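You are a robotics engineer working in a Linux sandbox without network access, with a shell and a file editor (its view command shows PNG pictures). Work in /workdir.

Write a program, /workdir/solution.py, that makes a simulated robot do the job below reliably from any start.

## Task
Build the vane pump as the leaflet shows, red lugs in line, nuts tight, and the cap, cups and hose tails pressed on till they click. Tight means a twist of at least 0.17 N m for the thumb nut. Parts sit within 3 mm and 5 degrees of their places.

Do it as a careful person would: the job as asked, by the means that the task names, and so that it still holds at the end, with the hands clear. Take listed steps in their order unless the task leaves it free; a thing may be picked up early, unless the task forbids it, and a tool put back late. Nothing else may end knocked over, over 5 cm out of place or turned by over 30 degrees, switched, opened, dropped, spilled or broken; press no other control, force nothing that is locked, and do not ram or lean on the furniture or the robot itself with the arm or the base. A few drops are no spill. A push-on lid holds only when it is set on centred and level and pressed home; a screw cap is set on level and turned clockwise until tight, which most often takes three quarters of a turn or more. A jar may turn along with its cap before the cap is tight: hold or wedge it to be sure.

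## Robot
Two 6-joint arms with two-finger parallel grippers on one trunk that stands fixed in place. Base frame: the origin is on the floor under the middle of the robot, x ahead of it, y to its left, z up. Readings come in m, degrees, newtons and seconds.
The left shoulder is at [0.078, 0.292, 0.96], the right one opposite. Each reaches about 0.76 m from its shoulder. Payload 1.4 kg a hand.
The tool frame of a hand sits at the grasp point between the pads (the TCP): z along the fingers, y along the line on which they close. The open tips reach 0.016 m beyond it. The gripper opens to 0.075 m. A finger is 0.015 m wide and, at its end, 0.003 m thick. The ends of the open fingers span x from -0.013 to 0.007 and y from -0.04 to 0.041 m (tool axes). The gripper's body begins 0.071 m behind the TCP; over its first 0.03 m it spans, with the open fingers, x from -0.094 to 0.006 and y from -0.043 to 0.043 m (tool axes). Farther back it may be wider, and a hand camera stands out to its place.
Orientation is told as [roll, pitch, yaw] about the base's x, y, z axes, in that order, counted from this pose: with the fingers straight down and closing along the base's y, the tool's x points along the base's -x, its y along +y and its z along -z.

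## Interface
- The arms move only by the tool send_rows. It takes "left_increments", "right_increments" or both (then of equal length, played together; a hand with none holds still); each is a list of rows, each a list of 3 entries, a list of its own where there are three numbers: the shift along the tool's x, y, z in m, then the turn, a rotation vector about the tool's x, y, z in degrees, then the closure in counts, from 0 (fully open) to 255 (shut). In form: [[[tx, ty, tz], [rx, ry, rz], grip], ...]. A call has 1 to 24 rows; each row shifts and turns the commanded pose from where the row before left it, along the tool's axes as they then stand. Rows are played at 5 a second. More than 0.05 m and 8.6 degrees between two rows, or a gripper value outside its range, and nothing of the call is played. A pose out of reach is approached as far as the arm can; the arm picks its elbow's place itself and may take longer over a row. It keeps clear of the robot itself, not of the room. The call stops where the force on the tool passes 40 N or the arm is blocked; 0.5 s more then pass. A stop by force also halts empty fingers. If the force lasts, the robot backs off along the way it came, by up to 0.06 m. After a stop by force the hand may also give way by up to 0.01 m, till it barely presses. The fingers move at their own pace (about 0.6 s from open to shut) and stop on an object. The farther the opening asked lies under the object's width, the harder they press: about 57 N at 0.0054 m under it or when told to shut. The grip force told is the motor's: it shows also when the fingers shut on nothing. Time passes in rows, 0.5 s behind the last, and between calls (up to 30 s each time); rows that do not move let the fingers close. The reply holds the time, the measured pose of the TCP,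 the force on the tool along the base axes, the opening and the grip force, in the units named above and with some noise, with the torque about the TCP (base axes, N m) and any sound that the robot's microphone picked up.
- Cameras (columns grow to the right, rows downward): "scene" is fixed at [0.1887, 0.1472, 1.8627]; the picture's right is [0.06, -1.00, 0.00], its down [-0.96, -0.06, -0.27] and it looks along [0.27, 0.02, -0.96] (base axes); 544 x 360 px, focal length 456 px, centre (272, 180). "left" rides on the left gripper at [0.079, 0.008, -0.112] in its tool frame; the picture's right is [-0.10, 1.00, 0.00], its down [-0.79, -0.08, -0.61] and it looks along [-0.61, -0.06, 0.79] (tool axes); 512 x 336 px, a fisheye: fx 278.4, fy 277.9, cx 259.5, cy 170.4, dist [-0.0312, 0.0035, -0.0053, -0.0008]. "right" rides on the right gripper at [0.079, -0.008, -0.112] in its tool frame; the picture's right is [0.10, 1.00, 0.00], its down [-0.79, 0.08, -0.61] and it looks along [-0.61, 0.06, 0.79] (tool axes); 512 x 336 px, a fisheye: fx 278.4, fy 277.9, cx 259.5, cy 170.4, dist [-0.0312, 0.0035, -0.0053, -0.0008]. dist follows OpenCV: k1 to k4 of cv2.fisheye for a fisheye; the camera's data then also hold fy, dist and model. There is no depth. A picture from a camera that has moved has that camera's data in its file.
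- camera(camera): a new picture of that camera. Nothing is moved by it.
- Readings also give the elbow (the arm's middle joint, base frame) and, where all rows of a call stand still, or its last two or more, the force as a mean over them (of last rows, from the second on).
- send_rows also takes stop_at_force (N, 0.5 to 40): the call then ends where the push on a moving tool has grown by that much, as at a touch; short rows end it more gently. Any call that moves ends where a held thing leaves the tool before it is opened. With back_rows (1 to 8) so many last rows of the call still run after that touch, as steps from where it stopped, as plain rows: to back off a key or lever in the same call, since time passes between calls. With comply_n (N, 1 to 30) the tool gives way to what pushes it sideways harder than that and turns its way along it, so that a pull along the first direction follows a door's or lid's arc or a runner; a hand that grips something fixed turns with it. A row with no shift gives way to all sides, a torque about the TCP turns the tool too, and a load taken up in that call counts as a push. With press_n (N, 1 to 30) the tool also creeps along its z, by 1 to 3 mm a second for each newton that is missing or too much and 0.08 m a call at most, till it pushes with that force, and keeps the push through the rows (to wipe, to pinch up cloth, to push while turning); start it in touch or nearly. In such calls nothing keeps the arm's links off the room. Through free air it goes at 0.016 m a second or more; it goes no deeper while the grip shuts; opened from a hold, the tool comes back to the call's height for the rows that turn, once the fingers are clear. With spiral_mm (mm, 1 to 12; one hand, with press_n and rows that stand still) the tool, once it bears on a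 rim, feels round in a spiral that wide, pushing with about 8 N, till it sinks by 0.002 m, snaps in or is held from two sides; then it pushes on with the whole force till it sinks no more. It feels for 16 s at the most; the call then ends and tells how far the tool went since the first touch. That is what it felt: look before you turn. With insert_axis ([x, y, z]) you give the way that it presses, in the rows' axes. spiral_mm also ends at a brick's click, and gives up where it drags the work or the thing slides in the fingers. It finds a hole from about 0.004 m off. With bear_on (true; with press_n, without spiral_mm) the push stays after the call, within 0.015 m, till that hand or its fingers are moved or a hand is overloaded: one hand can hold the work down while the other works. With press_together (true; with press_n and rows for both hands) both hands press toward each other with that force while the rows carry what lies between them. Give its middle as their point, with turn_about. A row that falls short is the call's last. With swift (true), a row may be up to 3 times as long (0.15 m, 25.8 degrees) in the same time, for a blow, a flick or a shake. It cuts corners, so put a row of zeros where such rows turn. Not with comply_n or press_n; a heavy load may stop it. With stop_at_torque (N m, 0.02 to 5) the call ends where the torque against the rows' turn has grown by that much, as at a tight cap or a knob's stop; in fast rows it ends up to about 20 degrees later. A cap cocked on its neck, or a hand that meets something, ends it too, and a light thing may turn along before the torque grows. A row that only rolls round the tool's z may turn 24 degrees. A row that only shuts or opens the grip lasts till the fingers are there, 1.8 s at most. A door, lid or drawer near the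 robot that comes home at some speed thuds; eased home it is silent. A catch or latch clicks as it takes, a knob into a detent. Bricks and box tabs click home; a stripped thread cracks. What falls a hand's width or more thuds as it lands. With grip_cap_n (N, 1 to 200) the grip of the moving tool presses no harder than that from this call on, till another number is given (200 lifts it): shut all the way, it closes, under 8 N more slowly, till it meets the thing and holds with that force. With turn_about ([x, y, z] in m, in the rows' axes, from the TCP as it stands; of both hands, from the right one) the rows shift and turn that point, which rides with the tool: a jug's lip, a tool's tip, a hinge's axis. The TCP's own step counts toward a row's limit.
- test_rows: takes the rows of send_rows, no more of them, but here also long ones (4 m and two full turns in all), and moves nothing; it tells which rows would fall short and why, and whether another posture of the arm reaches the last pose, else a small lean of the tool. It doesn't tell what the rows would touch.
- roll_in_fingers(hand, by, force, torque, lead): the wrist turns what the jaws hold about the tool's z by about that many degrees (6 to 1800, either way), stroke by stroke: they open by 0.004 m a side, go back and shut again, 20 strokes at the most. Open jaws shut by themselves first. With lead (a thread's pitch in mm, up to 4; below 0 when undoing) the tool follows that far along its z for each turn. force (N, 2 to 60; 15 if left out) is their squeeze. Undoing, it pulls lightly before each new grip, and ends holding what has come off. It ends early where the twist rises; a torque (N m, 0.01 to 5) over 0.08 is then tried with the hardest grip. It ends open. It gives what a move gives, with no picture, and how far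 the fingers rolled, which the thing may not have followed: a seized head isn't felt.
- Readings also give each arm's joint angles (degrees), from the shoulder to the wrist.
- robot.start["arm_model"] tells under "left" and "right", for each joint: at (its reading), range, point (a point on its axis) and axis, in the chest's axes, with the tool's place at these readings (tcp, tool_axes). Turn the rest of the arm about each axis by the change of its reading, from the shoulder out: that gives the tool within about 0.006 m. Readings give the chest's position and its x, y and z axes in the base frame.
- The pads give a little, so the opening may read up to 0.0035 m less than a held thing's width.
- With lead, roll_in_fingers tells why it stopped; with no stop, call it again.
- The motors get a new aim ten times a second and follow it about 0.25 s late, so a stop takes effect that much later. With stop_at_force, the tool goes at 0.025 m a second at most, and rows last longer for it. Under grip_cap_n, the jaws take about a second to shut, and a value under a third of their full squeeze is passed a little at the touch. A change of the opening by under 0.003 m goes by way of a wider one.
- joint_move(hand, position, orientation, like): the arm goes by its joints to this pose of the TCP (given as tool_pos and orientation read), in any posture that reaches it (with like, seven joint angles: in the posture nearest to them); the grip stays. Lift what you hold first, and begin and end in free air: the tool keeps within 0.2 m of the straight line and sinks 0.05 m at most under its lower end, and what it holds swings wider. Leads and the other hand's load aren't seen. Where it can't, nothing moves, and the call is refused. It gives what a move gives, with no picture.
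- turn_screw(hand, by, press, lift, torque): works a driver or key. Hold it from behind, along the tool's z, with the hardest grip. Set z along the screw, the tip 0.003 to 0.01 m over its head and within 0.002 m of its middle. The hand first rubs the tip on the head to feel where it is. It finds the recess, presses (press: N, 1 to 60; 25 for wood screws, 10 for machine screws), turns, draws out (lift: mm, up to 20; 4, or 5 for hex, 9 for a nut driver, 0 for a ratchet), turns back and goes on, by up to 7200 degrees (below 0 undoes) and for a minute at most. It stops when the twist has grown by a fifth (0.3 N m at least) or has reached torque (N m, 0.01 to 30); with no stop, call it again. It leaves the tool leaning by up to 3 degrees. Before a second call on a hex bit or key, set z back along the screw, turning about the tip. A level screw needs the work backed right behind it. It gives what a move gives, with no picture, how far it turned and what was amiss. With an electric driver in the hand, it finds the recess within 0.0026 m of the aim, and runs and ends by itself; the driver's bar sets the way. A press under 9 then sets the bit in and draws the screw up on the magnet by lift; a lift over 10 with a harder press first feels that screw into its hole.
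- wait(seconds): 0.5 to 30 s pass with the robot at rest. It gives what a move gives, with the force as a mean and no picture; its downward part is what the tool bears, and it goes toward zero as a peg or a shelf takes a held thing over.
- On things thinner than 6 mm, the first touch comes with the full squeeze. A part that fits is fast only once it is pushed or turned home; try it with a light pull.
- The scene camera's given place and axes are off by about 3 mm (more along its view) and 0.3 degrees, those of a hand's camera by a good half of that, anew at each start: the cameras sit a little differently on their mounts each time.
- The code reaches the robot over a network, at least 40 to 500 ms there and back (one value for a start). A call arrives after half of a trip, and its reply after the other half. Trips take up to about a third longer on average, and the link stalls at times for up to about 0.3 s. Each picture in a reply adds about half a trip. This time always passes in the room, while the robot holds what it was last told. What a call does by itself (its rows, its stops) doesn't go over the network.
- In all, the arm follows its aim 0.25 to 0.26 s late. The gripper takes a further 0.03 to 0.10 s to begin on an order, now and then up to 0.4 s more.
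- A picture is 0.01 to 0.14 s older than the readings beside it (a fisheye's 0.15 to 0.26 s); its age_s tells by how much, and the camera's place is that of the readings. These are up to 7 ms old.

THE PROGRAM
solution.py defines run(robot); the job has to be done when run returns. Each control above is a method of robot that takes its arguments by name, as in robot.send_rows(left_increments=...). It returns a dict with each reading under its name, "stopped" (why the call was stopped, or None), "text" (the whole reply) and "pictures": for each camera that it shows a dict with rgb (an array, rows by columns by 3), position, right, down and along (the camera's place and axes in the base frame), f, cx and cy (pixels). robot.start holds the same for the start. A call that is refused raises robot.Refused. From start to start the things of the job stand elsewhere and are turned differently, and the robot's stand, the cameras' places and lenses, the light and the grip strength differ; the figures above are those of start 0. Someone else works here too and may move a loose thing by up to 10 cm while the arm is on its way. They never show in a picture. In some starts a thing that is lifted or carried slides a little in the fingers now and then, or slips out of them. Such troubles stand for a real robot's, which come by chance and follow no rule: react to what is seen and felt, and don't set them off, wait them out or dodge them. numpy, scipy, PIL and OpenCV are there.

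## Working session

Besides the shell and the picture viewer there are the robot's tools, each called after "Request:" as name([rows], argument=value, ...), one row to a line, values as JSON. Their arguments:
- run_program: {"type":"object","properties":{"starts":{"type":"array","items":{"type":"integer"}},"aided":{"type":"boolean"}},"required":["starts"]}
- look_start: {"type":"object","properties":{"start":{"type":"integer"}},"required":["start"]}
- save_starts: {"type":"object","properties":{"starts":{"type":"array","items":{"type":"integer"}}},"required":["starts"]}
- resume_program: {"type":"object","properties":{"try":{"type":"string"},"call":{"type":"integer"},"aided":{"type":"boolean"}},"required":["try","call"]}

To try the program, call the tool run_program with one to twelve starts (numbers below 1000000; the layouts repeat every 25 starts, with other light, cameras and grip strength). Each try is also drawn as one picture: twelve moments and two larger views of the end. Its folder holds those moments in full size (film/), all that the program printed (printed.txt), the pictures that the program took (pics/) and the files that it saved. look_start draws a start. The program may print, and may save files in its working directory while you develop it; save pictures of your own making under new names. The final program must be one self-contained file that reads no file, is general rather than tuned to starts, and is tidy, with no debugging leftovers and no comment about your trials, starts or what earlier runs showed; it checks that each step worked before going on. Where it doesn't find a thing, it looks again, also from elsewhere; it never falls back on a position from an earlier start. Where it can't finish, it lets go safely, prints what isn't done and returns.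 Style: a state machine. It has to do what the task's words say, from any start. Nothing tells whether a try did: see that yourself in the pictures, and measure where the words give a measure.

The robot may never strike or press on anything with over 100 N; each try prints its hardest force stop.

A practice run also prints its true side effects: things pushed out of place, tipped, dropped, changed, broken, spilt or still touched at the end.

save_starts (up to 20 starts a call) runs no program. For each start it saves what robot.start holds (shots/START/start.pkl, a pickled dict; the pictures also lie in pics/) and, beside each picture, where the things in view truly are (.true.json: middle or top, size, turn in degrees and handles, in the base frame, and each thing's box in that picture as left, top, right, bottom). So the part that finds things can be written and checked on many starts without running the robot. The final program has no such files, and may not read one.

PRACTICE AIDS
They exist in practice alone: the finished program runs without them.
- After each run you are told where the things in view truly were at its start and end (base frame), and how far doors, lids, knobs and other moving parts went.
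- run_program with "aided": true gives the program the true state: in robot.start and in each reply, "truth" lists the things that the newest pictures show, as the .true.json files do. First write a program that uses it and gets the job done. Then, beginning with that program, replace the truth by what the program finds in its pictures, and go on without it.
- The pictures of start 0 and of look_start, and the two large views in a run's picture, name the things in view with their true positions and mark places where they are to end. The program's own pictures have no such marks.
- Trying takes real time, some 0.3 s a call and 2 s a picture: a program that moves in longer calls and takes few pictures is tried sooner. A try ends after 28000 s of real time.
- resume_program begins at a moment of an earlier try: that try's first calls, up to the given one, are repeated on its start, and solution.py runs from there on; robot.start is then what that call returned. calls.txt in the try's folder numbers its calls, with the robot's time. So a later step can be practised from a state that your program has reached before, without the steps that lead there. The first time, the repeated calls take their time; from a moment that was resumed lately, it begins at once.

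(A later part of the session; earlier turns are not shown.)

```bash
cd /workdir; sed -n 851,1330p solution.py
```

```text
def base_shape():
    shape = Shape(2.5).prism(rectangle(-65.4, 58.2, -114.8, 114.8), 0, DECK, 0, 0, 0)
    for z in (0, DECK):
        for a, b in (((-65.4, -104), (-65.4, 104)), ((58.2, -104), (58.2, 104)),
                     ((-56, 114.8), (48, 114.8)), ((-56, -114.8), (48, -114.8))):
            shape.line((*a, z), (*b, z))
    shape.cylinder(0, 0, 52, DECK, HOUSING, side=0).prism(rectangle(-55.5, -51.5, -5.8, 5.8), DECK, 50.2)
    for y in (WING, -WING):
        shape.circle(PORT_X, y, 5.1, DECK, dark=1).outline(rectangle(-62.5, -50, y - 13.1, y + 13.1), DECK)
        shape.cylinder(POST_X, y, 19.9, DECK, 23.4, side=0).cylinder(POST_X, y, 13.6, 23.4, POST_SEAT, side=0)
        shape.cylinder(POST_X, y, 3.75, POST_SEAT, POST_TOP, foot=0)
    for hole in DOWELS:
        shape.circle(*hole, 3.9, HOUSING, dark=1)
    for stud in STUDS:
        shape.cylinder(*stud, 2.85, HOUSING, STUD_TOP, foot=0)
    shape.prism(rectangle(SHAFT_X - 5.3, SHAFT_X + 5.3, -5.3, 5.3), HOUSING, 78.2)
    return shape.cylinder(SHAFT_X, 0, 4.9, 78.2, SHAFT_TOP, foot=0)


def lathe(steps, upper_bore=0.0, lower_bore=0.0):
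    """Each step is a radius between two heights, and the bevel of its upper edge where it has one."""
    shape = Shape(1.5)
    for r, z0, z1, bevel in ((*step, 0)[:4] for step in steps):
        shape.cylinder(0, 0, r, z0, z1 - bevel, 0.3 if bevel else 1)
        if bevel:
            shape.cylinder(0, 0, r - bevel, z1 - bevel, z1, 0.8, 0, 0)
    for bore, z in ((upper_bore, steps[-1][2] - 0.01), (lower_bore, 0.01)):
        if bore:
            shape.circle(0, 0, bore, z, dark=1)
    return shape


def tube(inner, outer, z0, z1):
    return Shape().cylinder(0, 0, outer, z0, z1, bore=(0, 0, inner))


def rotor_shape():
    shape = Shape(2).cylinder(0, 0, 28.5, 0, 30).outline(rectangle(-5.6, 5.6, -5.6, 5.6), 30, dark=1)
    for R in (turn("z", a) for a in range(0, 360, 90)):
        shape.line(R @ [11.1, -2.8, 30], R @ [11.1, 2.8, 30], 1, R[:, 0])
        for sign in (1, -1):
            shape.line(R @ [11.1, 2.8 * sign, 30], R @ [28, 2.8 * sign, 30], 1, -sign * R[:, 1])
    return shape


def ring_shape():
    shape = Shape(2.5).cylinder(0, 0, 50, 0, 30, bore=(0, 0, 33)).circle(0, 0, 33, 30).circle(0, 0, 33, 0, 0.5)
    for holes, r in ((STUDS, 3.4), (DOWELS, 4.4)):
        for hole in holes:
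            shape.circle(*hole, r, 30, dark=1)
    return shape.prism(LUG, 0, 29.3)


def plate_shape():
    shape = Shape(2.5).cylinder(0, 0, 50, 0, 8).cylinder(SHAFT_X, 0, 18.6, 8, 19.7).circle(SHAFT_X, 0, 15.7, 19.7)
    for hole in STUDS:
        shape.circle(*hole, 3.2, 8, dark=1)
    return shape.prism(LUG, 0, 7.3)


BASE = base_shape()


# Each paint spans two hues (bluer, greener and brighter than the wood), give or take some blueness.
PAINTS = {"wood": ((0.03, 0.0, 0.35), (-0.12, 0.01, -0.7), 0.12), "steel": ((0.48, -0.04, 0.7), (0.36, -0.03, -0.1), 0.11),
          "iron": ((0.53, -0.04, -0.4), (0.25, -0.02, -1.2), 0.12), "black": ((0.46, -0.04, -0.5), (0.2, -0.02, -1.7), 0.14),
          "felt": ((0.28, 0.0, 0.55), (0.26, 0.0, 0.2), 0.055), "brass": ((-0.3, 0.2, 0.5), (-0.9, 0.3, -0.7), 0.18),
          "orange": ((-0.75, 0.2, 0.25), (-1.1, 0.3, -0.5), 0.12), "blue": ((0.9, -0.14, -0.4), (1.3, -0.17, -0.8), 0.2),
          "red": ((-0.4, -0.33, -0.45), (-0.75, -0.38, -1.1), 0.2), "seal": ((-0.1, -0.13, -0.1), (-0.4, -0.2, -0.5), 0.12)}


def paint_share(hues, paint):
    """For each of these hues, how likely it is to be this paint rather than wood or something else."""
    def likelihood(lit, shaded, leeway):
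        scale = np.float32([1 / leeway, 16, 4])
        span, away = (np.float32(shaded) - np.float32(lit)) * scale, (hues - np.float32(lit)) * scale
        away -= np.clip(away @ span / (span @ span), 0, 1)[..., None] * span
        return np.exp(-0.5 * np.einsum("...i,...i", away, away))

    own = likelihood(*PAINTS[paint])
    return own / (own + 0.1 + (0 if paint == "wood" else likelihood(*PAINTS["wood"])))


# The middle of the pads, where a part is gripped.
PAD = np.array([-1.0, 0.0, 7.0]) * MM


class Kind:
    """A sort of part.

    A grip is a point between the pads, the fingers' heading, the width there and a cost for a poor hold.
    marks pairs paints with the shapes that bear them; the first is the one to look for.
    push gives the height at which the fingertips can bear on it, if that is not its top, and their opening."""

    def __init__(self, name, shape, marks, grips, period=0, flips=False, tumbles=True, weight=0.3, squeeze=35.0,
                 push=(None, 0)):
        self.name, self.shape, self.period, self.weight, self.squeeze = name, shape, period, weight, squeeze
        self.flips, self.tumbles = flips, tumbles
        marks = [(paint, region or shape) for paint, region in marks]
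        self.paint, self.painted = marks[0]
        self.points = np.concatenate(list(shape.pieces()))
        self.height, self.radius = self.points[:, 2].max(), np.hypot(*self.points[:, :2].T).max()
        self.middle, self.shoulder, self.spread_to_push = UP * self.height / 2, push[0] or self.height / MM, push[1]
        over = pose(UP * self.height, turn("y", 180))
        turns = [pose(R=turn("z", a)) for a in range(0, 360, period or 15)]
        self.symmetries = np.array(turns + [over @ T for T in turns if flips])
        self.rests = [np.eye(4)] + [over] * (tumbles and not flips)
        if tumbles:
            centre = next(marks[0][1].pieces())[:, 2].mean()
            self.rests.append(pose([0, centre, self.points[:, 1].max()], turn("x", 90)))
            self.rests += [pose([-centre, 0, self.points[:, 0].max()], turn("y", 90))] * bool(period)
        self.skins = [[(paint, region.upper_side(rest)) for paint, region in marks] for rest in self.rests]
        slants = [(0, lean) for lean in (range(-170, 181, 10) if tumbles else range(-30, 41, 10))]
        slants += itertools.product((-5, 0, 5) if grips[0][2] > 2 * self.radius / MM / 3 else (0,), np.arange(45, 58, 2.5))
        self.grasps = np.array([pose(np.array(point) * MM, hand_axes(yaw + aside, lean)) @ pose(-PAD)
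                                for point, yaw, _, _ in grips for aside, lean in slants])
        self.widths, self.poor = np.repeat([grip[2:] for grip in grips], len(slants), 0).T

    def yaws(self, rest, step):
        """The headings in which it looks different as it rests in this way."""
        return range(0, self.period or (1 if rest[2, 2] ** 2 > 0.5 else 180 if self.flips else 360), step)

    def like_rest(self, T):
        """Of the poses in which the part looks as at T, the one that is nearest to one of its rests."""
        return max(T @ self.symmetries, key=lambda like: max(rest[2, :3] @ like[2, :3] for rest in self.rests))


def round_kind(name, shape, mark, heights, width, **options):
    return Kind(name, shape, [mark], [((0, 0, height), 0, width, 2 * k) for k, height in enumerate(heights)], **options)


DOWEL = round_kind("dowel pin", lathe([(3.9, 0, 28)]), ("steel", None), [23], 7.8, flips=True, squeeze=55.0)
NUT = round_kind("thumb nut", lathe([(5.9, 0, 12.2), (10.8, 12.2, 23.6)], 3.1, 3.1), ("brass", tube(3, 11, 12.2, 24)),
                 [19, 14], 22)
FILTER = round_kind("felt filter", lathe([(10.9, 0, 25.5)], 4.4, 4.4), ("felt", tube(4.4, 11, 0, 26)), [20], 22,
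                    flips=True, push=(None, 10))
CAP = round_kind("bearing cap", lathe([(22.4, 0, 22, 1.4), (11, 22, 35, 1.4)], 0, 19), ("black", None), [32], 22)
CUP = round_kind("filter cup", lathe([(17.4, 0, 41, 2.5)], 0, 14), ("orange", None), [30], 35, push=(None, 6))
BLUE_TAIL, RED_TAIL = (round_kind(colour + " hose tail", lathe([(4.8, 0, 12), (9.8, 12, 26, 1.2), (4.1, 26, 43)], 2.6, 2.6),
                                  (colour, tube(4.4, 10, 12, 26)), [25], 19.6, squeeze=55.0, push=(26, 11))
                       for colour in ("blue", "red"))
BEARING = round_kind("ball bearing", lathe([(15, 0, 8.3)], 5.1).circle(0, 0, 12.3, 8.3).circle(0, 0, 7.75, 8.3),
                     ("seal", tube(7.4, 12.6, 0, 8.6)), [12], 30, tumbles=False, push=(None, 16))
VANE = Kind("carbon vane", Shape(1.5).prism(rectangle(-8.4, 8.4, -2.4, 2.4), 0, 29), [("black", None)],
            [((x, 0, 26), 0, 4.8, 0) for x in (0, -4, 4)] + [((0, 0, 25), 90, 16.8, 0)], 180, flips=True)
ROTOR = Kind("slotted rotor", rotor_shape(), [("iron", tube(8, 28.5, 0, 30))],
             [((0, 0, 23), yaw, 57, 0) for yaw in range(0, 90, 15)], 90, tumbles=False, weight=4.7, squeeze=55.0,
             push=(None, 30))
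RING = Kind("cylinder ring", ring_shape(), [("steel", tube(33, 50, 0, 30)), ("red", Shape().prism(LUG, 20, 29.3))],
            [((*flat(a)[:2] * BOLT_CIRCLE, 22), a + side, 17, 0) for a in range(0, 360, 15) if abs(a - 180) > 15
             for side in (90, -90)], 360, tumbles=False, weight=3.5, squeeze=55.0, push=(None, 73))
PLATE = Kind("end plate", plate_shape(), [("steel", tube(8, 50, 0, 8)), ("red", Shape().prism(LUG, 0, 7.3))],
             [((SHAFT_X, 0, 18.5), yaw, 37.2, 0) for yaw in range(0, 360, 15)], 360, tumbles=False, weight=1.8,
             squeeze=55.0, push=(None, 31))


class Stand:
    """A wooden block that holds parts ready in its sockets."""

    TOP = 17

    def __init__(self, width, length, sockets, holes=(), pegs=()):
        self.shape = Shape(2.5).prism(rectangle(-width / 2, width / 2, -length / 2, length / 2), 0, self.TOP)
        self.half, self.sockets = np.array([width, length]) / 2 * MM, sockets
        for x, y, r in holes:
            self.shape.circle(x, y, r, self.TOP, 2.0, dark=1)
            self.sockets += [(kind, at(x, y, 4.5)) for kind in (DOWEL, BLUE_TAIL, RED_TAIL)]
        for peg in pegs:
            self.shape.cylinder(*peg, 2.4, self.TOP, 27, 0, 0, 0)


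HOLDER = Stand(36, 135.4, [(VANE, at(0, y, 8)) for y in (-48, -16, 16, 48)])
RACK = Stand(83.6, 196, [], [(22, 78, 4.4), (22, 34, 4.4), (22, -18, 5.1), (22, -70, 5.1)], [(-22, 70), (-22, 14), (-22, -42)])


# ---------------------------------------------------------------- the steps of the leaflet

class Seat:
    """A part's place on the pump and the way into it.

    On its way down the part has to find an opening at each of the heights in mouths; a peg goes into a hole, any
    other part over a post. It lands short mm beside the opening, tilted about a pivot with one of the headings in lows
    as its lowest side, is drawn on with drag times its downward push, and may be wiggled about the upright by twist
    degrees. Where the fingers cannot follow, it glides the last drop mm. Then it lies loose, or a thread or a click
    holds it. Before all that it hovers so many mm over the first opening."""

    def __init__(self, kind, place, mouths, tilt, short, drop, peg=False, hold=None, twist=0, pivots=None, lows=None,
                 drag=0.7, hover=18):
        self.kind, self.place, self.tilt, self.short, self.drop, self.drag = kind, place, tilt, short, drop, drag
        self.mouths = [mouth - place[2, 3] / MM for mouth in mouths]
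        self.hover = self.mouths[0] + hover
        self.peg, self.hold, self.twist, self.pivots, self.lows = peg, hold, twist, pivots or [place[:2, 3] / MM], lows


LID = HOUSING + 30
ROTOR_SEAT = Seat(ROTOR, at(SHAFT_X, 0, HOUSING), [SHAFT_TOP], 6, 4, 12, twist=5)
SEATS = [
    *(Seat(DOWEL, at(*hole, 39.4), [HOUSING], 8, 4, 6, peg=True) for hole in DOWELS),
    ROTOR_SEAT,
    Seat(RING, at(0, 0, HOUSING), [STUD_TOP], 6, 3, 20, twist=3, pivots=STUDS, lows=[0, 120, 240]),
    *(Seat(VANE, at(SHAFT_X, 0, HOUSING, a) @ at(19.8, 0, 0), [LID], 8, 3, 20, peg=True, twist=2, lows=[a + 125, a - 125],
           hover=31) for a in (0, 90, 180, 270)),
    Seat(PLATE, at(0, 0, LID), [SHAFT_TOP], 5, 3, 5, twist=3, pivots=[(SHAFT_X, 0)]),
    *(Seat(NUT, at(*stud, LID + 8), [STUD_TOP], 8, 2.5, 5, hold="thread") for stud in STUDS),
    Seat(BEARING, at(SHAFT_X, 0, LID + 15), [SHAFT_TOP], 6, 4, 6),
    Seat(CAP, at(SHAFT_X, 0, LID + 8), [LID + 19.7], 6, 4, 0, hold="click"),
    *(Seat(FILTER, at(POST_X, y, POST_SEAT + 1.7), [POST_TOP], 8, 3.5, 8, drag=1.0) for y in (WING, -WING)),
    *(Seat(CUP, at(POST_X, y, 23.4), [POST_SEAT + 27.2, POST_SEAT], 4, 2, 0, hold="click") for y in (WING, -WING)),
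    Seat(BLUE_TAIL, at(PORT_X, WING, 5.4), [DECK], 8, 4.5, 2, peg=True, hold="click"),
    Seat(RED_TAIL, at(PORT_X, -WING, 5.4), [DECK], 8, 4.5, 2, peg=True, hold="click"),
]


# ---------------------------------------------------------------- learning where the hands truly are

class Calibration:
    """Finds the pump's place and both arms' misreadings from the hand cameras' views of the pump."""

    SIZES = np.r_[FLAW_SIZES, 0.1, 0.1, 0.1, 0.3, 0.3, 0.4]
    EACH = len(SIZES)

    def __init__(self, arms, pump):
        self.arms, self.views = arms, []
        self.prior = np.r_[np.tile(np.r_[USUAL_FLAWS, np.zeros(6)], 2), pump[:2, 3] / MM, heading(pump[:, 0])]
        self.firmness = np.diag(np.r_[self.SIZES, self.SIZES, 50, 50, 10] ** -2.0)
        self.values, self.covariance = self.prior.copy(), np.linalg.inv(self.firmness)

    def pump_of(self, values):
        return pose([values[-3] * MM, values[-2] * MM, TABLE], turn("z", values[-1]))

    @property
    def pump(self):
        return self.pump_of(self.values)

    def share_of(self, arm, values):
        """An arm's flaws and its camera's place."""
        own = values[self.EACH * self.arms.index(arm):][:self.EACH]
        return own[:-6], twisted(arm.first_mount, own[-6:], arm.first_mount[:3, 3])

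    def seen_pump(self, arm, q, values):
        """The pump's pose in the camera's axes."""
        flaws, mount = self.share_of(arm, values)
        return inverse(flawed_pose(arm.side, q, flaws) @ mount) @ self.pump_of(values)

    def linearised(self, arm, reading):
        q, first = joint_angles(arm.side, reading), self.EACH * self.arms.index(arm)
        here, rates = self.seen_pump(arm, q, self.values), np.zeros((6, len(self.values)))
        for i in [*range(first, first + self.EACH), -3, -2, -1]:
            moved = self.seen_pump(arm, q, self.values + 0.01 * np.eye(len(self.values))[i])
            rates[:, i] = twist_between(here, moved, np.zeros(3)) / 0.01
        return here, rates

    def doubt(self, picture):
        """Covariance of the pump's pose about the camera, as this picture will show it."""
        rates, axes = self.linearised(picture.arm, picture.reading)[1], np.kron(np.eye(2), picture.eye[:3, :3])
        return axes @ rates @ self.covariance @ rates.T @ axes.T + spread([0.25] * 3, [1.0] * 3)

    def add(self, picture, fit):
        axes = np.kron(np.eye(2), picture.eye[:3, :3])
        noise = axes.T @ np.linalg.inv(fit.information) @ axes * 4 + spread([0.07] * 3, [0.3] * 3)
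        self.views.append({"arm": picture.arm, "reading": picture.reading, "weight": np.linalg.inv(noise),
                           "seen": inverse(picture.eye) @ fit.pose, "at": self.values + 99})
        for _ in range(3):
            self.solve()
        for arm in self.arms:
            arm.errors, arm.mount = self.share_of(arm, self.values)

    def learn(self, picture):
        """Fits the pump's shape to a picture and takes that in; None where it is not seen well."""
        picture.arm.place(picture)
        if share_shown(picture, BASE, self.pump) < 0.3:
            return None
        fit = locate(picture, BASE, self.pump, self.doubt(picture))
        if fit.support < 0.6:
            return None
        self.add(picture, fit)
        return fit

    def solve(self):
        firmness, pull = self.firmness.copy(), self.firmness @ (self.prior - self.values)
        for view in self.views:
            if np.abs(view["at"] - self.values).max() > 2:
                here, view["rates"] = self.linearised(view["arm"], view["reading"])
                view["at"], view["miss"] = self.values, twist_between(here, view["seen"], np.zeros(3))
                view.setdefault("fresh", True)
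            miss = view["miss"] - view["rates"] @ (self.values - view["at"])
            trust = 1.0 if view["fresh"] else 1 / (1 + miss @ view["weight"] @ miss / 25)
            view["fresh"] = False
            firmness += trust * view["rates"].T @ view["weight"] @ view["rates"]
            pull += trust * view["rates"].T @ view["weight"] @ miss
        self.covariance = np.linalg.inv(firmness)
        self.values = self.values + self.covariance @ pull


def locate(picture, shape, expected, doubt, blockers=()):
    """The best fit of a large shape whose pose about the camera is in doubt by this covariance."""
    eye = picture.eye[:3, 3]
    loose = math.sqrt(np.diag(doubt)[:3].max()) + math.sqrt(np.diag(doubt)[3:].max()) / 4
    starts = [(1.0, expected)]
    if loose > 0.8:
        turns = (0,) if loose < 1.5 else (-5, -2.5, 0, 2.5, 5)
        starts = [found for a in turns for found in best_shifts(
            picture, shape, turned_about(expected, turn("z", a), expected[:3, 3]), min(50, int(15 * loose)), blockers,
            blur=1.5)]
    starts = sorted(starts, key=lambda found: -found[0])[:3]
    fits = [Fit(picture, shape, expected, doubt * 4, eye, start, blockers, 6) for _, start in starts]
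    return Fit(picture, shape, expected, doubt * 16, eye, max(fits, key=lambda fit: fit.support).pose, blockers)


# ---------------------------------------------------------------- finding the pump

CELL = 2.5 * MM
BENCH = np.float32(np.mgrid[0.14:0.92:CELL, -0.66:0.74:CELL, TABLE:1].transpose(1, 2, 3, 0)[:, :, 0])


def cells_around(reach):
    """The offsets, in mm, of the bench's cells up to so many mm from one of them."""
    count = math.ceil(reach * MM / CELL)
    return np.moveaxis(np.mgrid[-count:count + 1, -count:count + 1], 0, -1) * CELL / MM


def on_bench(picture, image, z=TABLE):
    """An image laid on the bench's grid, and where the picture shows that grid."""
    pixels = picture.project(BENCH + UP * (z - TABLE))
    return read(image, pixels), picture.shows(pixels)


def learn_wood(arm, pictures):
    """Takes the bench's colour in this arm's camera as the measure of all other colours."""
    within_reach = np.linalg.norm(BENCH[..., :2] - [0.5, 0], axis=-1) < 0.4
    own = [picture for picture in pictures if picture.arm is arm]
    colours = np.concatenate([rgb[shown & within_reach] for rgb, shown in (on_bench(p, p.rgb) for p in own)])
    arm.wood = arm.wood + own[0].hues_of(np.median(colours, 0))
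    for picture in own:
        arm.place(picture)


def pump_guesses(pictures):
    """Poses at which the pump's blue base may lie, the likeliest first."""
    blue, seen = np.zeros(BENCH.shape[:2], np.float32), np.ones(BENCH.shape[:2], np.float32)
    for picture in pictures:
        colours, shown = on_bench(picture, picture.rgb, TABLE + DECK * MM)
        blue += shown * (np.abs(picture.hues_of(colours) - [0.76, 0, -0.2]) < [0.15, 0.1, 0.6]).all(-1)
        seen += shown
    guesses = []
    for yaw in range(-90, 90, 10):
        local = np.abs(cells_around(160) @ turn("z", yaw)[:2, :2])
        deck = (local < [62, 115]).all(-1) * 2.0 - (local < [85, 138]).all(-1)
        score = cv2.filter2D(blue / seen, -1, deck)
        guesses.append((score.max(), yaw, BENCH[np.unravel_index(score.argmax(), score.shape)]))
    return [pose(middle, turn("z", yaw + half)) for _, yaw, middle in sorted(guesses, key=lambda g: -g[0])[:3]
            for half in (0, 180)]


def share_shown(picture, shape, T):
    return picture.shows(picture.project(carry(T, shape.samples(UP)[0]))).mean()


def best_fit(pictures, shape, guesses, blockers=()):
    """The best fit of the pump's shape near any of these poses, and the picture that shows it."""
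    tried = []
    for rank, guess in itertools.product(range(min(len(pictures), 3)), guesses):
        picture = sorted(pictures, key=lambda p: -share_shown(p, shape, guess) ** 2 / math.dist(p.eye[:3, 3], guess[:3, 3]))[rank]
        tried.append((locate(picture, shape, guess, spread([3] * 3, [15] * 3), blockers), picture))
        if tried[-1][0].support > 0.72 and tried[-1][0].seen > 100:
            break
    return max(tried, key=lambda entry: entry[0].support * min(entry[0].seen, 100))


def find_pump(arms, pictures):
    """A calibration from all these pictures, or None where they do not show the pump."""
    fit, first = best_fit(pictures, BASE, pump_guesses(pictures))
    if fit.support < 0.55:
        return None
    calibration = Calibration(arms, fit.pose)
    calibration.add(first, fit)
    near = [p for p in pictures if p is not first and math.dist(p.eye[:3, 3], fit.pose[:3, 3]) < 0.48]
    near.sort(key=lambda p: math.dist(p.eye[:3, 3], fit.pose[:3, 3]) / max(share_shown(p, BASE, fit.pose), 0.01))
    for _ in range(2):
        near = [picture for picture in near if not calibration.learn(picture)]
    return calibration


# ---------------------------------------------------------------- finding the parts

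class Thing:
    """A loose part where it was seen last, and how well it was seen."""

    def __init__(self, kind, T, score=0.0):
        self.kind, self.pose, self.score = kind, T, score

    @property
    def middle(self):
        return carry(self.pose, self.kind.middle)

    @property
    def rest(self):
        """Which of its kind's ways to rest it is nearest to."""
        return int(np.argmax([rest[2, :3] @ self.pose[2, :3] for rest in self.kind.rests]))

    @property
    def solid(self):
        return self.kind.shape, self.pose

    def overlaps(self, other):
        return math.dist(self.middle[:2], other.middle[:2]) < 0.8 * (self.kind.radius + other.kind.radius) + 3 * MM

    def spread(self, slide, yaw):
        """Covariance of its pose as it rests, about its middle."""
        turns = self.kind.period or abs(self.pose[2, 2]) < 0.5
        return spread([0.3, 0.3, yaw if turns else 0.01], [slide, slide, min(slide, 1.5)])

    def settled(self, T):
        """The same part, level, where this pose puts it."""
        yaw = math.degrees(to_rotvec(T[:3, :3] @ self.pose[:3, :3].T)[2])
        turned = turned_about(self.pose, turn("z", yaw), self.middle)
        return Thing(self.kind, shifted(turned, carry(T, self.kind.middle) - self.middle), self.score)


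def paint_at(picture, pixels, paint):
    return float(paint_share(picture.hues_of(read(picture.rgb, pixels[None])), paint).mean()) if len(pixels) else 0.0


def paint_on(picture, thing, paint, skin, blockers):
    """A list of how well these points of a part show a paint, which is empty where they are mostly hidden."""
    eye, points = picture.eye[:3, 3], carry(thing.pose, skin)
    shown = picture.shows(picture.project(points)) & ~thing.kind.shape.hides(skin, carry(inverse(thing.pose), eye), -MM)
    for shape, T in blockers:
        shown &= ~shape.hides(carry(inverse(T), points), carry(inverse(T), eye))
    return [paint_at(picture, picture.project(points[shown]), paint)] if shown.mean() > 0.3 else []


def paint_match(picture, thing, blockers=()):
    """How well the part shows its colours, on its upper side or else on its flank; None where it is mostly hidden."""
    kind, facing = thing.kind, heading(carry(inverse(thing.pose), picture.eye[:3, 3]))
    main, *others = (paint_on(picture, thing, *mark, blockers) for mark in kind.skins[thing.rest])
    for _, _, r, z0, z1, *_ in kind.painted.rounds[:1] if kind.tumbles and thing.rest == 0 else ():
        flank = np.array([flat(facing + a) * r + UP * z for a in range(-40, 41, 20) for z in np.linspace(z0, z1, 6)[1:-1]])
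        main += paint_on(picture, thing, kind.paint, flank, blockers)
    return max(main) * (0.7 + 0.3 * min(sum(others, []), default=max(main))) if main else None


def paint_beyond(picture, thing):
    """How much of what lies just outside the part's outline has its colour too."""
    hull = cv2.convexHull(np.float32(picture.project(carry(thing.pose, thing.kind.points))))[:, 0]
    ahead = np.roll(hull, -1, 0) - hull
    weights = np.cumsum(np.linalg.norm(ahead, axis=1))
    sides = np.searchsorted(weights, (np.arange(32) + 0.5) / 32 * weights[-1])
    pixels = hull[sides] + ahead[sides] / 2 + 3 * unit(ahead[sides])[:, ::-1] * [1, -1]
    return paint_at(picture, pixels[picture.shows(pixels)], thing.kind.paint)


def near(solids, point, reach=0.2):
    return [(shape, T) for shape, T in solids if math.dist(T[:2, 3], point[:2]) < reach]


def glimpse(picture, thing, slide, yaw, blockers=()):
    """Looks for a part within some mm and degrees of its expected pose: the part as seen and the fit."""
    shape, middle = thing.kind.shape, thing.middle
    reach = round(2 * slide * MM * picture.focal[0] / math.dist(picture.eye[:3, 3], middle))
    starts = [T for _, T in best_shifts(picture, shape, thing.pose, reach, blockers, 2)] if reach > 3 else [None]
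    found = []
    for start in starts:
        fit = Fit(picture, shape, thing.pose, thing.spread(slide, yaw), middle, start, blockers)
        seen = thing.settled(fit.pose)
        seen.score = fit.support * (paint_match(picture, seen, blockers) or 0.0) ** 0.5
        found.append((seen, fit))
    return max(found, key=lambda entry: entry[0].score - 0.02 * entry[1].surprise)


def find_lug(picture, thing, blockers):
    """Like a glimpse at a part with a red lug whose place is known, but which may be turned any way."""
    turns = [Thing(thing.kind, turned_about(thing.pose, turn("z", yaw), thing.middle)) for yaw in range(0, 360, 8)]
    scores = np.array([best_shifts(picture, *each.solid, 4, blockers)[0][0] for each in turns])
    peaks = np.flatnonzero((scores >= np.roll(scores, 1)) & (scores >= np.roll(scores, -1)))
    found = [glimpse(picture, turns[k], 2, 4, blockers) for k in {0, *peaks[np.argsort(-scores[peaks])][:6]}]
    return max(found, key=lambda entry: entry[1].support + sum(paint_on(picture, entry[0], *thing.kind.skins[0][1], blockers)) / 10)
```

```bash
cd /workdir; sed -n 1331,1812p solution.py
```

```text
def find_tumbled(picture, thing, blockers):
    """Like a glimpse at a part whose place is known, but which may rest in any of its ways."""
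    kind, floor, found = thing.kind, carry(thing.pose, thing.kind.points)[:, 2].min(), []
    for rest in kind.rests:
        turns = [pose(UP * floor, turn("z", yaw)) @ rest for yaw in kind.yaws(rest, 12)]
        turns = [Thing(kind, shifted(T, (thing.middle - carry(T, kind.middle)) * [1, 1, 0])) for T in turns]
        turns.sort(key=lambda each: -best_shifts(picture, *each.solid, 14, blockers)[0][0])
        found += [glimpse(picture, each, 4, 5, blockers) for each in turns[:2]]
    return max(found, key=lambda entry: entry[0].score)


def height_seen(picture, seat, pump, blockers):
    """How many mm over its seat a part shows, and how clearly."""
    found, goal = [], pump @ seat.place
    for height in np.arange(0, seat.mouths[0] + 3, 2.5):
        thing = Thing(seat.kind, shifted(goal, UP * height * MM))
        fit = Fit(picture, seat.kind.shape, thing.pose, spread([0.7, 0.7, 1], [0.4, 0.4, 1]), thing.middle, None, blockers, 3)
        paint = paint_match(picture, Thing(seat.kind, fit.pose), blockers)
        found.append((fit.support * (0.5 if paint is None else paint ** 0.5), (fit.pose - goal)[2, 3] / MM))
    return max(found)[::-1]


def find_by_edges(pictures, kind, places, blockers):
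    """Parts of a kind that may rest at some of these places, found by their edges alone, the likeliest first."""
    maps = [np.array([cv2.GaussianBlur(cv2.dilate(edges, None), (0, 0), 1) for edges in picture.edges((0, 0), picture.size[::-1])])
            for picture in pictures]

    def votes(picture, edges, T, steps):
        points, runs, dark, weights = (column[::2] for column in visible_edges(picture, kind.shape, T))
        x, y = np.round(picture.project(carry(T, points)[:, None] + steps)).astype(int).T
        bins = eighths(edge_pixels(picture, T, points, runs, dark)[1])
        return edges[bins, y.clip(0, picture.size[0] - 1), x.clip(0, picture.size[1] - 1)] @ weights / weights.sum()

    guesses, found, tiles = [], [], np.unique(places // 0.05, axis=0, return_inverse=True)[1].ravel()
    for tile, rest in itertools.product((places[tiles == k] for k in np.unique(tiles)), kind.rests):
        turns = [pose(tile.mean(0), turn("z", yaw)) @ rest for yaw in kind.yaws(rest, 15)]
        scores = np.array([[votes(*view, T, tile - tile.mean(0)) for T in turns] for view in zip(pictures, maps)])
        scores = np.sort(scores, 0)[-3:].mean(0)
        best, place = np.unravel_index(scores.argmax(), scores.shape)
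        guesses.append((scores.max(), Thing(kind, shifted(turns[best], tile[place] - tile.mean(0)))))
    for _, guess in sorted(guesses, key=lambda guess: -guess[0])[:8]:
        seen = [glimpse(picture, guess, 1.5, 5, blockers) for picture in pictures]
        seen = sorted((thing for thing, fit in seen if fit.seen > 15), key=lambda thing: -thing.score)[:3]
        found += [Thing(kind, thing.pose, sum(each.score for each in seen) / 3 + 0.03 * thing.pose[2, 2] ** 3) for thing in seen[:1]]
    return sorted(found, key=lambda thing: -thing.score)


def peaks_of(score, apart, least, count):
    """The cells of a map's highest peaks."""
    size = 2 * round(apart * MM / CELL) + 1
    cells = np.argwhere((score >= cv2.dilate(score, np.ones((size, size)))) & (score > least))
    return [tuple(cell) for cell in cells[np.argsort(-score[tuple(cells.T)])][:count]]


class Overview:
    """What several pictures together show at each of some heights over the bench, leaving out some known solids."""

    HEIGHTS = np.array([8, 17, 27, 37])

    def __init__(self, pictures, solids):
        self.pictures = pictures
        self.paints = np.zeros((len(self.HEIGHTS), *BENCH.shape[:2], len(PAINTS)), np.float32)
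        self.edges = np.zeros((*BENCH.shape[:2], 2), np.float32)
        self.weights = np.zeros(self.paints.shape[:3], np.float32)
        for picture in map(copy.copy, pictures):
            hues = picture.hues_of(cv2.GaussianBlur(picture.rgb, (0, 0), 0.7))
            shares = np.stack([paint_share(hues, paint) for paint in PAINTS], -1)
            for piece in pieces_of(solids):
                picture.hide(piece, 1)
            for k, height in enumerate(self.HEIGHTS):
                points = BENCH + np.float32(UP * height * MM)
                pixels = cv2.resize(np.float32(picture.project(cv2.resize(points, None, fx=0.25, fy=0.25))), BENCH.shape[1::-1])
                weight = picture.shows(pixels) * np.float32(0.01 / ((points - picture.eye[:3, 3]) ** 2).sum(-1) ** 2)
                self.paints[k] += cv2.remap(shares, pixels, None, cv2.INTER_LINEAR) * weight[..., None]
                self.weights[k] += weight
                if height == Stand.TOP:
                    self.edges += edge_field(read(picture.tones, pixels), 0.05) * cv2.erode(weight, None)[..., None]
        self.paints /= self.weights[..., None] + 1e-4
        self.edges /= self.weights[list(self.HEIGHTS).index(Stand.TOP), ..., None] + 1e-4
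        self.bare = self.plane("wood", 0) > 0.55

    def views_of(self, point, count):
        """The nearest pictures that show this point."""
        showing = [picture for picture in self.pictures if picture.shows(picture.project(point))]
        return sorted(showing, key=lambda picture: math.dist(picture.eye[:3, 3], point))[:count]

    def plane(self, paint, height):
        return np.ascontiguousarray(self.paints[np.abs(self.HEIGHTS - height / MM).argmin(), ..., list(PAINTS).index(paint)])

    def stand(self, stand, where, before):
        """The pose of a wooden block in these cells, found by its upper edges and what it holds; else the one before."""
        points, runs, _, weights = (np.concatenate(column) for column in zip(*stand.shape.edges))
        top, guesses = np.abs(points[:, 2] - stand.TOP * MM) < 1e-6, []
        offsets = cells_around(np.linalg.norm(points, axis=1).max() / MM + 3)
        wood = cv2.blur(self.plane("wood", stand.TOP * MM), (25, 25)) * where
        held = [(self.plane(kind.paint, T[2, 3] + 0.7 * kind.height), T[:3, 3]) for kind, T in stand.sockets]
        for R in (turn("z", yaw) for yaw in range(0, 180, 4)):
            kernel = np.zeros(offsets.shape, np.float32)
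            cells = np.round((points[top] @ R.T)[:, :2] / CELL).astype(int) + len(offsets) // 2
            angles = 2 * np.arctan2(*(runs[top] @ R.T).T[1::-1])
            np.add.at(kernel, tuple(cells.T), np.stack([np.cos(angles), -np.sin(angles)], 1) * weights[top, None])
            score = sum(cv2.filter2D(self.edges[..., k], -1, kernel[..., k]) for k in (0, 1)) / weights[top].sum()
            for plane, place in held:
                score += np.roll(plane, -np.round((R @ place)[:2] / CELL).astype(int), (0, 1)) / len(held) / 2
            guesses += [(score[cell] * wood[cell], pose(BENCH[cell], R)) for cell in peaks_of(score * wood, 20, 0.1, 2)]
        found = []
        guesses = [T @ at(0, 0, 0, half) for _, T in sorted(guesses, key=lambda guess: -guess[0])[:5] for half in (0, 180)]
        for T in guesses + [before] * (before is not None):
            if fits := [Fit(picture, stand.shape, T, spread([0.3, 0.3, 3], [3, 3, 1.5])) for picture in self.views_of(T[:3, 3], 3)]:
                found.append((np.mean([fit.support for fit in fits]) + 0.1 * (T is before),
                              max(fits, key=lambda fit: fit.support * fit.seen).pose))
        support, T = max(found, key=lambda entry: entry[0], default=(0, None))
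        return on_table(T) if support > 0.45 else before

    def guesses(self, kind, stands, where, count):
        """Where a part of this kind may rest, by its colour: for each place, the part in its different turns."""
        floor = np.zeros(BENCH.shape[:2])
        for stand, T in stands:
            floor[(np.abs(carry(inverse(T), BENCH)[..., :2]) < stand.half).all(-1)] = stand.TOP * MM
            yield from ([Thing(kind, T @ place, 0.08)] for each, place in stand.sockets
                        if each is kind and where[cell_of((T @ place)[:3, 3])])
        distance = np.linalg.norm(cells_around(kind.radius / MM + 20), axis=-1)
        for rest, ((_, skin), *_) in zip(kind.rests, kind.skins):
            skin = carry(rest, skin)
            radii = np.hypot(*skin[:, :2].T) / MM
            inside = (distance <= min(radii.max(), kind.radius / MM) + 0.5) & (distance >= radii.min() - 2)
            outside = np.abs(distance - radii.max() - 9) < 4
            score = sum((floor == level) * cv2.filter2D(self.plane(kind.paint, skin[:, 2].mean() + level), -1,
                                                        inside / inside.sum() - outside / outside.sum())
                        for level in np.unique(floor)) * where
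            for cell in peaks_of(score, kind.radius / MM + 4, max(0.08, 0.4 * score.max()), count):
                yield [Thing(kind, pose(BENCH[cell] + UP * floor[cell], turn("z", yaw)) @ rest, 0.03 * rest[2, 2] ** 3)
                       for yaw in kind.yaws(rest, 12)]

    def judged(self, turns, blockers):
        """The best of these guesses at one part, refined and scored in the nearest pictures."""
        blockers, best = near(blockers, turns[0].middle), Thing(turns[0].kind, turns[0].pose)
        views = list(itertools.islice((picture for picture in self.views_of(best.middle, 8)
                                       if share_shown(picture, *best.solid) > 0.7
                                       and paint_match(picture, best, blockers) is not None), 3))
        if len(turns) > 1:
            turns.sort(key=lambda thing: -sum(best_shifts(picture, *thing.solid, 4)[0][0] * (paint_match(picture, thing) or 0)
                                              for picture in views[:2]))
        for guess in turns[:2] if views else ():
            seen = [glimpse(picture, guess, 3, 6, blockers)[0] for picture in views]
            scores = [each.score * (1 - paint_beyond(picture, each)) for picture, each in zip(views, seen)]
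            thing = seen[int(np.argmax(scores))]
            thing.score = float(np.mean(scores)) + guess.score
            best = max(best, thing, key=lambda each: each.score)
        return best

    def things(self, kinds, stands, solids, where):
        """Looks for one part of each kind listed, the large ones first; where tells how likely each cell is to hold any."""
        found = []
        for kind in sorted(set(kinds), key=lambda kind: (-kind.radius, kind.name)):
            guesses = self.guesses(kind, stands, where * ~covered([thing.solid for thing in found], 2), 2 * kinds.count(kind) + 4)
            own, judged = [], [self.judged(turns, solids) for turns in guesses]
            for thing in judged:
                thing.score -= 0.3 * (1 - where[cell_of(thing.middle)])
            for thing in sorted(judged, key=lambda thing: -thing.score):
                if thing.score > 0.3 and not any(thing.overlaps(other) for other in own):
                    own.append(thing)
            found += own[:kinds.count(kind)]
        return found


def cell_of(point):
    return tuple(np.clip(np.round((point - BENCH[0, 0])[:2] / CELL).astype(int), 0, np.array(BENCH.shape[:2]) - 1))


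def widened(cells, margin):
    return cv2.distanceTransform(np.uint8(~cells), cv2.DIST_L2, 3) <= margin * MM / CELL


def pieces_of(solids, above=0.0):
    """Corner points of the convex pieces of these solids that rise more than so many mm over the bench."""
    pieces = (carry(T, piece) for shape, T in solids for piece in shape.pieces())
    return [piece for piece in pieces if piece[:, 2].max() > TABLE + above * MM]


def covered(solids, margin, above=0.0):
    """The bench's cells within some mm of such pieces."""
    cells = np.zeros(BENCH.shape[:2], np.uint8)
    for piece in pieces_of(solids, above):
        corners = (piece - BENCH[0, 0])[:, 1::-1] / CELL
        cv2.fillConvexPoly(cells, cv2.convexHull(np.round(corners * 8).astype(np.int32)), 1, shift=3)
    return widened(cells > 0, margin)


# ---------------------------------------------------------------- room for the hand

class Relief:
    """Heights over the bench on a millimetre grid, widened sideways by each of four margins."""

    MARGINS, CORNER, SIZE = (1, 3, 7, 14), np.array([0.0, -0.8, TABLE]), (1050, 1700)

    def __init__(self, solids, clutter):
        self.layers = np.zeros((len(self.MARGINS), *self.SIZE), np.uint8)
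        pieces = [(piece - self.CORNER) / MM for piece in pieces_of(solids)]
        for piece in sorted(pieces, key=lambda piece: piece[:, 2].max()):
            hull = cv2.convexHull(np.round(piece[:, [1, 0]] * 8).astype(np.int32))
            top = int(np.clip(round(piece[:, 2].max()), 0, 255))
            for layer, margin in zip(self.layers, self.MARGINS):
                cv2.fillConvexPoly(layer, hull, top, shift=3)
                cv2.polylines(layer, [hull], True, top, 2 * margin, shift=3)
        onto = np.c_[np.eye(2) * CELL, (BENCH[0, 0] - self.CORNER)[1::-1]] / MM
        for layer, margin in zip(self.layers, self.MARGINS):
            wide = cv2.dilate(clutter, np.ones((2 * round(margin * MM / CELL) + 1,) * 2))
            np.maximum(layer, cv2.warpAffine(wide, onto, self.SIZE[::-1], borderMode=cv2.BORDER_REPLICATE), out=layer)

    def depths(self, poses, points):
        """For each margin and pose, how many mm the deepest of these points lies under the relief."""
        R, offset = np.float32(poses[:, :3, :3]), np.float32((poses[:, :3, 3:] - self.CORNER[:, None]) / MM)
        x, y, z = np.moveaxis(R @ np.float32(points.T / MM) + offset, 1, 0)
        cells = (np.clip(x + 0.5, 0, self.SIZE[0] - 1).astype(np.int32) * self.SIZE[1]
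                 + np.clip(y + 0.5, 0, self.SIZE[1] - 1).astype(np.int32))
        return np.array([(layer.ravel()[cells] - z).max(1) for layer in self.layers])


def box_points(xs, ys, zs, spacing):
    axes = [np.linspace(a, b, math.ceil((b - a) / spacing) + 1) for a, b in (xs, ys, zs)]
    grid = np.stack(np.meshgrid(*axes), -1).reshape(-1, 3)
    return grid[((grid == grid.min(0)) | (grid == grid.max(0))).any(1)]


@functools.lru_cache(maxsize=None)
def hand_points(side, opening):
    """Points on the outside of the hand, in the tool's frame."""
    finger = [(x, y, PAD_END - 0.8) for x in np.linspace(-PAD_SIDE, PAD_SIDE, 4) for y in (0, 3)]
    for z in (*range(10, -30, -5), *range(-32, -70, -8)):
        back, thickness = -6.4 + 0.675 * (z - 16.4), np.interp(z, [-62, -50, -12, 12], [26, 23.5, 7.7, 3])
        finger += list(box_points((back, 8), (0, thickness), (z, z), 6 if z > -30 else 9))
    parts = [finger_points(finger, sign, opening) for sign in (1, -1)]
    parts += [box_points((-94, 8), (-46, 46), (-112, -68), 13), box_points((-86, 0), (-42, 42), (-205, -125), 21),
              carry(nominal_mount(side), box_points((-17, 17), (-12, 12), (-25, 1), 9) * MM) / MM,
              box_points((16, 56), (-15, 15), (-130, -112), 15)]
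    return np.concatenate(parts) * MM


WRIST_MOTOR = box_points((45, 100), (-31, 31), (-31, 31), 21) * MM


def tool_costs(arm, relief, tools, openings, most_lift=0.0, lift_cost=0.0, rise=40, roll=12):
    """How awkward each of these tool poses is, and by how many mm it must be raised to be clear.

    The line on which the fingers close may slope by roll degrees."""
    costs, lifts = np.full(len(tools), np.inf), np.zeros(len(tools))
    level = np.flatnonzero((np.abs(tools[:, 2, 1]) < math.sin(math.radians(roll))) & (tools[:, 2, 2] < -0.2))
    q, high = arm.rough_joints(tools[level]), arm.rough_joints(shifted(tools[level], UP * rise * MM))
    room, bend = np.minimum(joint_room(q), joint_room(high)), np.minimum(q, high)[:, 2] - LOWEST[2]
    lean = np.degrees(np.arctan2(-tools[level, 2, 0], -tools[level, 2, 2]))
    across = np.maximum(-SIGN[arm.side] * tools[level, 1, 3] - 0.05, 0) / 0.1
    strain = (((lean - 15) / 30) ** 2 + ((q[:, 4] - 90) / 45) ** 2 + (q[:, 5] / 110) ** 2 + across ** 2
              + sum(np.maximum(1 - left / ample, 0) ** 2 * cost for left, ample, cost in ((room, 15, 2), (bend, 35, 2), (bend, 23, 12))))
    if len(level):
        room[relief.depths(wrist_poses(arm.side, tools[level], q), WRIST_MOTOR)[-1] > -3] = 0
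    openings = np.broadcast_to(openings, len(tools))[level]
    for opening in np.unique(openings):
        chosen = (openings == opening) & (room > 0)
        needs = np.maximum(relief.depths(tools[level[chosen]], hand_points(arm.side, opening)) + 1, 0)
        options = np.where(needs <= most_lift, needs * lift_cost + [[5], [2], [0.6], [0]], np.inf)
        costs[level[chosen]] = strain[chosen] + options.min(0)
        lifts[level[chosen]] = np.take_along_axis(needs, options.argmin(0)[None], 0)[0]
    return costs, lifts


# ---------------------------------------------------------------- what is where

PLATFORM = Shape().prism(rectangle(0, 178, -800, 800), 0, 140), pose(UP * TABLE)


class Bench:
    """The pump as far as it is built, the loose parts, and all else on the bench."""

    def __init__(self, calibration, pictures):
        self.calibration, self.pump, self.fitted, self.things, self.stands = calibration, calibration.pump, [], [], []
        self.pump_shape, overview = base_shape(), Overview(pictures, self.pump_solids())
        self.find_stands(overview)
        self.bare = overview.bare | covered(self.solids(), 10)
        self.top = ~widened(~widened(self.bare, 60), 57)
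        self.find_things(overview, self.top)
        self.bare = (self.bare | covered(self.solids(), 25)) & self.top
        self.clutter = self.clutter_heights()
        self.foreign = widened(~self.bare, 15) & (len(self.things) == len(SEATS))

    def clutter_heights(self):
        """Whatever hides the wood may rise as a leaflet leans, or as a wall where no wood lies before it."""
        hidden = cv2.morphologyEx(np.uint8(~self.bare), cv2.MORPH_OPEN, np.ones((5, 5))) > 0
        rows = np.arange(len(hidden))[:, None]
        last_wood = np.maximum.accumulate(np.where(hidden, -1, rows))
        heights = np.where(hidden & (last_wood >= 0), 20 + 1.43 * (rows - last_wood) * CELL / MM, 0)
        return np.uint8(np.minimum(np.where(hidden.mean(0) > 0.95, 255, heights), 255))

    def sight_pump(self, pictures, blockers=()):
        """The pump's pose as these pictures show it, or None; if it has been moved, its new place is noted."""
        def fit_at(T, picture):
            return locate(picture, self.pump_shape, T, self.calibration.doubt(picture) * 4, blockers)

        fit = fit_at(self.pump, max(pictures, key=lambda picture: share_shown(picture, BASE, self.pump)
                                    / math.dist(picture.eye[:3, 3], self.pump[:3, 3])))
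        if fit.support < 0.6:
            guesses = [self.pump @ at(0, 0, 0, yaw) for yaw in (0, -12, 12)] + pump_guesses(pictures)
            rough, picture = best_fit(pictures, self.pump_shape, guesses, blockers)
            other = fit_at(on_table(rough.pose), picture)
            if other.support > max(fit.support + 0.1, 0.55) and other.seen > 80:
                fit = other
        if fit.support < 0.42 or fit.seen < 40:
            return None
        moved = twist_between(self.pump, fit.pose, self.pump[:3, 3])
        if fit.support > 0.55 and math.hypot(*moved[3:5]) + 2 * abs(moved[2]) > 6:
            self.pump = on_table(fit.pose)
        return fit.pose

    def pump_solids(self):
        return [(BASE, self.pump)] + [(seat.kind.shape, self.pump @ seat.place) for seat in self.fitted]

    def solids(self, *but):
        return (self.pump_solids() + [(stand.shape, T) for stand, T in self.stands]
                + [thing.solid for thing in self.things if thing not in but])

    def relief(self, *but):
        return Relief(self.solids(*but) + [PLATFORM], self.clutter)

    def things_of(self, kind):
        return [thing for thing in self.things if thing.kind is kind]

    def fit(self, seat):
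        self.fitted.append(seat)
        self.pump_shape.add(seat.kind.shape, seat.place)

    def find_stands(self, overview):
        before, self.stands = dict(self.stands), []
        for stand in (RACK, HOLDER):
            free = ~covered([(other.shape, T) for other, T in self.stands], 12)
            if (T := overview.stand(stand, free, before.get(stand))) is not None:
                self.stands.append((stand, T))

    def find_things(self, overview, where):
        kinds, self.things = [seat.kind for seat in SEATS[len(self.fitted):]], []
        nearness = np.clip(1 - (np.linalg.norm(BENCH - self.pump[:3, 3], axis=-1) - 0.38) / 0.3, 0.3, 1)
        self.things = overview.things(kinds, self.stands, self.solids(), where * nearness * ~covered([(BASE, self.pump)], 2))

    def renew(self, pictures):
        """Finds all loose things anew, away from what else has lain on the bench from the start."""
        self.sight_pump(pictures)
        overview = Overview(pictures, self.pump_solids())
        self.find_stands(overview)
        self.find_things(overview, (self.top & (self.clutter == 0)) * np.where(self.foreign, 0.4, 1))

    def find_fallen(self, pictures, seat):
        """A part for this seat that lies on one of the pump's level faces, or None."""
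        solids, views = self.pump_solids(), []
        for picture in map(copy.copy, pictures):
            if (seen := self.sight_pump([picture])) is not None:
                picture.eye = self.pump @ inverse(seen) @ picture.eye
                views.append(picture.without_edges(self.pump_shape, self.pump))
        places = np.concatenate([BENCH[covered(solids, 0, level - 2) & ~covered(solids, 1, level + 2)] + UP * level * MM
                                 for level in (DECK, HOUSING, LID, LID + 8)])
        for thing in find_by_edges(views, seat.kind, places, solids) if views else ():
            in_seat = abs(thing.pose[2, 2]) > 0.5 and math.dist(thing.middle[:2], (self.pump @ seat.place)[:2, 3]) < 5 * MM
            if thing.score > 0.35 and not in_seat:
                return thing
        return None

    def spots(self, kind):
        """Free places at which a part can be set down."""
        free = self.bare & ~covered(self.solids(), 0)
        room = cv2.distanceTransform(np.pad(np.uint8(free), 1), cv2.DIST_L2, 3)[1:-1, 1:-1] * CELL - kind.radius
        score = np.minimum(room, 0.06) - 0.05 * np.linalg.norm(BENCH[..., :2] - [0.38, 0], axis=-1)
        spots = []
        while len(spots) < 8 and (score := np.where(room > 0.03, score, -1)).max() > -1:
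            spots.append(np.float64(BENCH[np.unravel_index(score.argmax(), score.shape)]))
            room[np.linalg.norm(BENCH - spots[-1], axis=-1) < 0.08] = 0
        return spots


# ---------------------------------------------------------------- choosing grasps

def opening_for(width, gap):
    return np.minimum(np.round(width + 2 * gap), 75)


class Holds:
    """For each grasp of a part at pose T, the cost of the best of its like poses, that pose and the hand's lift.

    Tool poses near the shunned ones cost more; a turning part needs room for a sixth of a turn."""

    def __init__(self, arm, relief, kind, T, grasps, openings, *limits, turning=False, shunned=()):
        like = T @ kind.symmetries
        tools = like[:, None] @ grasps
        found = tool_costs(arm, relief, tools.reshape(-1, 4, 4), np.tile(openings, len(like)), *limits)
        costs, lifts = (values.reshape(len(like), -1) for values in found)
        for tool in shunned:
            costs = costs + 1.5 * np.exp(4 * ((tools[..., :3, :3] * tool[:3, :3]).sum((-1, -2)) - 3))
        if turning:
            costs = np.max([np.roll(costs, steps, 0) for steps in range(5)], 0)
        best, each = costs.argmin(0), np.arange(len(grasps))
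        self.costs, self.poses, self.lifts = costs[best, each], like[best], lifts[best, each]


class Pick:
    """How to take a part: the arm, the tool's pose, the width gripped and the opening before.

    A makeshift grip only serves to set the part down elsewhere."""

    def __init__(self, thing, arm, tool, width, opening):
        self.thing, self.arm, self.tool, self.width, self.opening = thing, arm, tool, width, opening
        self.makeshift = False

    def follow(self, T):
        """The part has been seen at this pose."""
        self.tool, self.thing.pose = T @ inverse(self.thing.pose) @ self.tool, T


Goal = collections.namedtuple("Goal", "pose lift is_seat")


class Route:
    """The easiest way of a part to its seat, if need be by setting it down and taking it anew."""

    EASY, REGRASP = 8.0, 4.0

    def __init__(self, arms, bench, seat, failed=(), missed=()):
        """failed and missed list the tool's poses in which the part would not go in, or could not be gripped."""
        self.arms, self.bench, self.seat, self.kind, self.relief = arms, bench, seat, seat.kind, bench.relief()
        self.failed, self.missed = failed, missed
        self.direct = np.array([self.at_seat(arm, self.kind.grasps, self.kind.widths).costs for arm in arms])

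    def at_seat(self, arm, grasps, widths):
        return Holds(arm, self.relief, self.kind, self.bench.pump @ self.seat.place, grasps, opening_for(widths, 2.5),
                     self.seat.drop, 0.1, self.seat.hover, turning=self.seat.hold == "thread", shunned=self.failed)

    def at_rest(self, arm, relief, T, gap):
        most_lift = 4.0 if T[2, 2] ** 2 > 0.5 else 10.0
        shunned = [tool for tool in self.missed if math.dist(tool[:2, 3], T[:2, 3]) < self.kind.radius + 0.04]
        holds = Holds(arm, relief, self.kind, T, self.kind.grasps, opening_for(self.kind.widths, gap), most_lift, 0.5, 30,
                      shunned=shunned)
        holds.costs += self.kind.poor
        return holds

    def stops(self):
        """Poses in which the part can be set down, the costs from there on, and with them those of each grasp."""
        poses = [pose(spot, turn("z", yaw)) @ rest for spot in self.bench.spots(self.kind) for rest in self.kind.rests
                 for yaw in self.kind.yaws(rest, 45)]
        costs = np.array([[self.at_rest(arm, self.relief, T, 9).costs for arm in self.arms] for T in poses])
        costs, onward = costs.reshape(-1, *self.direct.shape), self.direct
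        for _ in range(3):
            values = (costs + onward).min((1, 2)) + self.REGRASP
            onward = np.minimum(self.direct, (costs + values[:, None, None]).min(0, initial=np.inf))
        return poses, values, onward

    def start(self, things, *absent):
        """The best pick of one of these parts, were some others absent; or None."""
        picks = []
        for thing in things:
            relief = self.bench.relief(thing, *absent)
            picks += [(thing, k, gap, self.at_rest(arm, relief, thing.pose, gap), extra)
                      for k, arm in enumerate(self.arms) for gap, extra in ((9, 0), (4, 1.5))]
        if not picks:
            return None
        totals = np.array([holds.costs + extra + self.direct[k] for _, k, _, holds, extra in picks])
        if totals.min() > self.EASY:
            totals = np.array([holds.costs + extra + self.stops[2][k] for _, k, _, holds, extra in picks])
        best, g = np.unravel_index(totals.argmin(), totals.shape)
        thing, k, gap, holds, _ = picks[best]
        if np.isinf(totals.min()):
            return None
        tool, width = shifted(holds.poses[g] @ self.kind.grasps[g], UP * holds.lifts[g] * MM), self.kind.widths[g]
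        return Pick(thing, self.arms[k], tool, width, opening_for(width, gap))

    def destination(self, load, reluctance):
        """The goal for a held part, or None; reluctance is a cost for going straight to the seat."""
        arm, grasps, widths = load.arm, inverse(load.place)[None], np.array([load.width])
        seat = self.at_seat(arm, grasps, widths)
        options = [(seat.costs[0] + reluctance, seat)]
        for T, value in zip(*self.stops[:2]) if options[0][0] > self.EASY else ():
            holds = Holds(arm, self.relief, self.kind, T, grasps, opening_for(widths, 4), 2.5 if T[2, 2] ** 2 > 0.5 else 4.0, 0.5)
            options.append((holds.costs[0] + min(value, 80), holds))
        cost, holds = min(options, key=lambda option: option[0])
        return None if np.isinf(cost) else Goal(holds.poses[0], holds.lifts[0], holds is seat)
```

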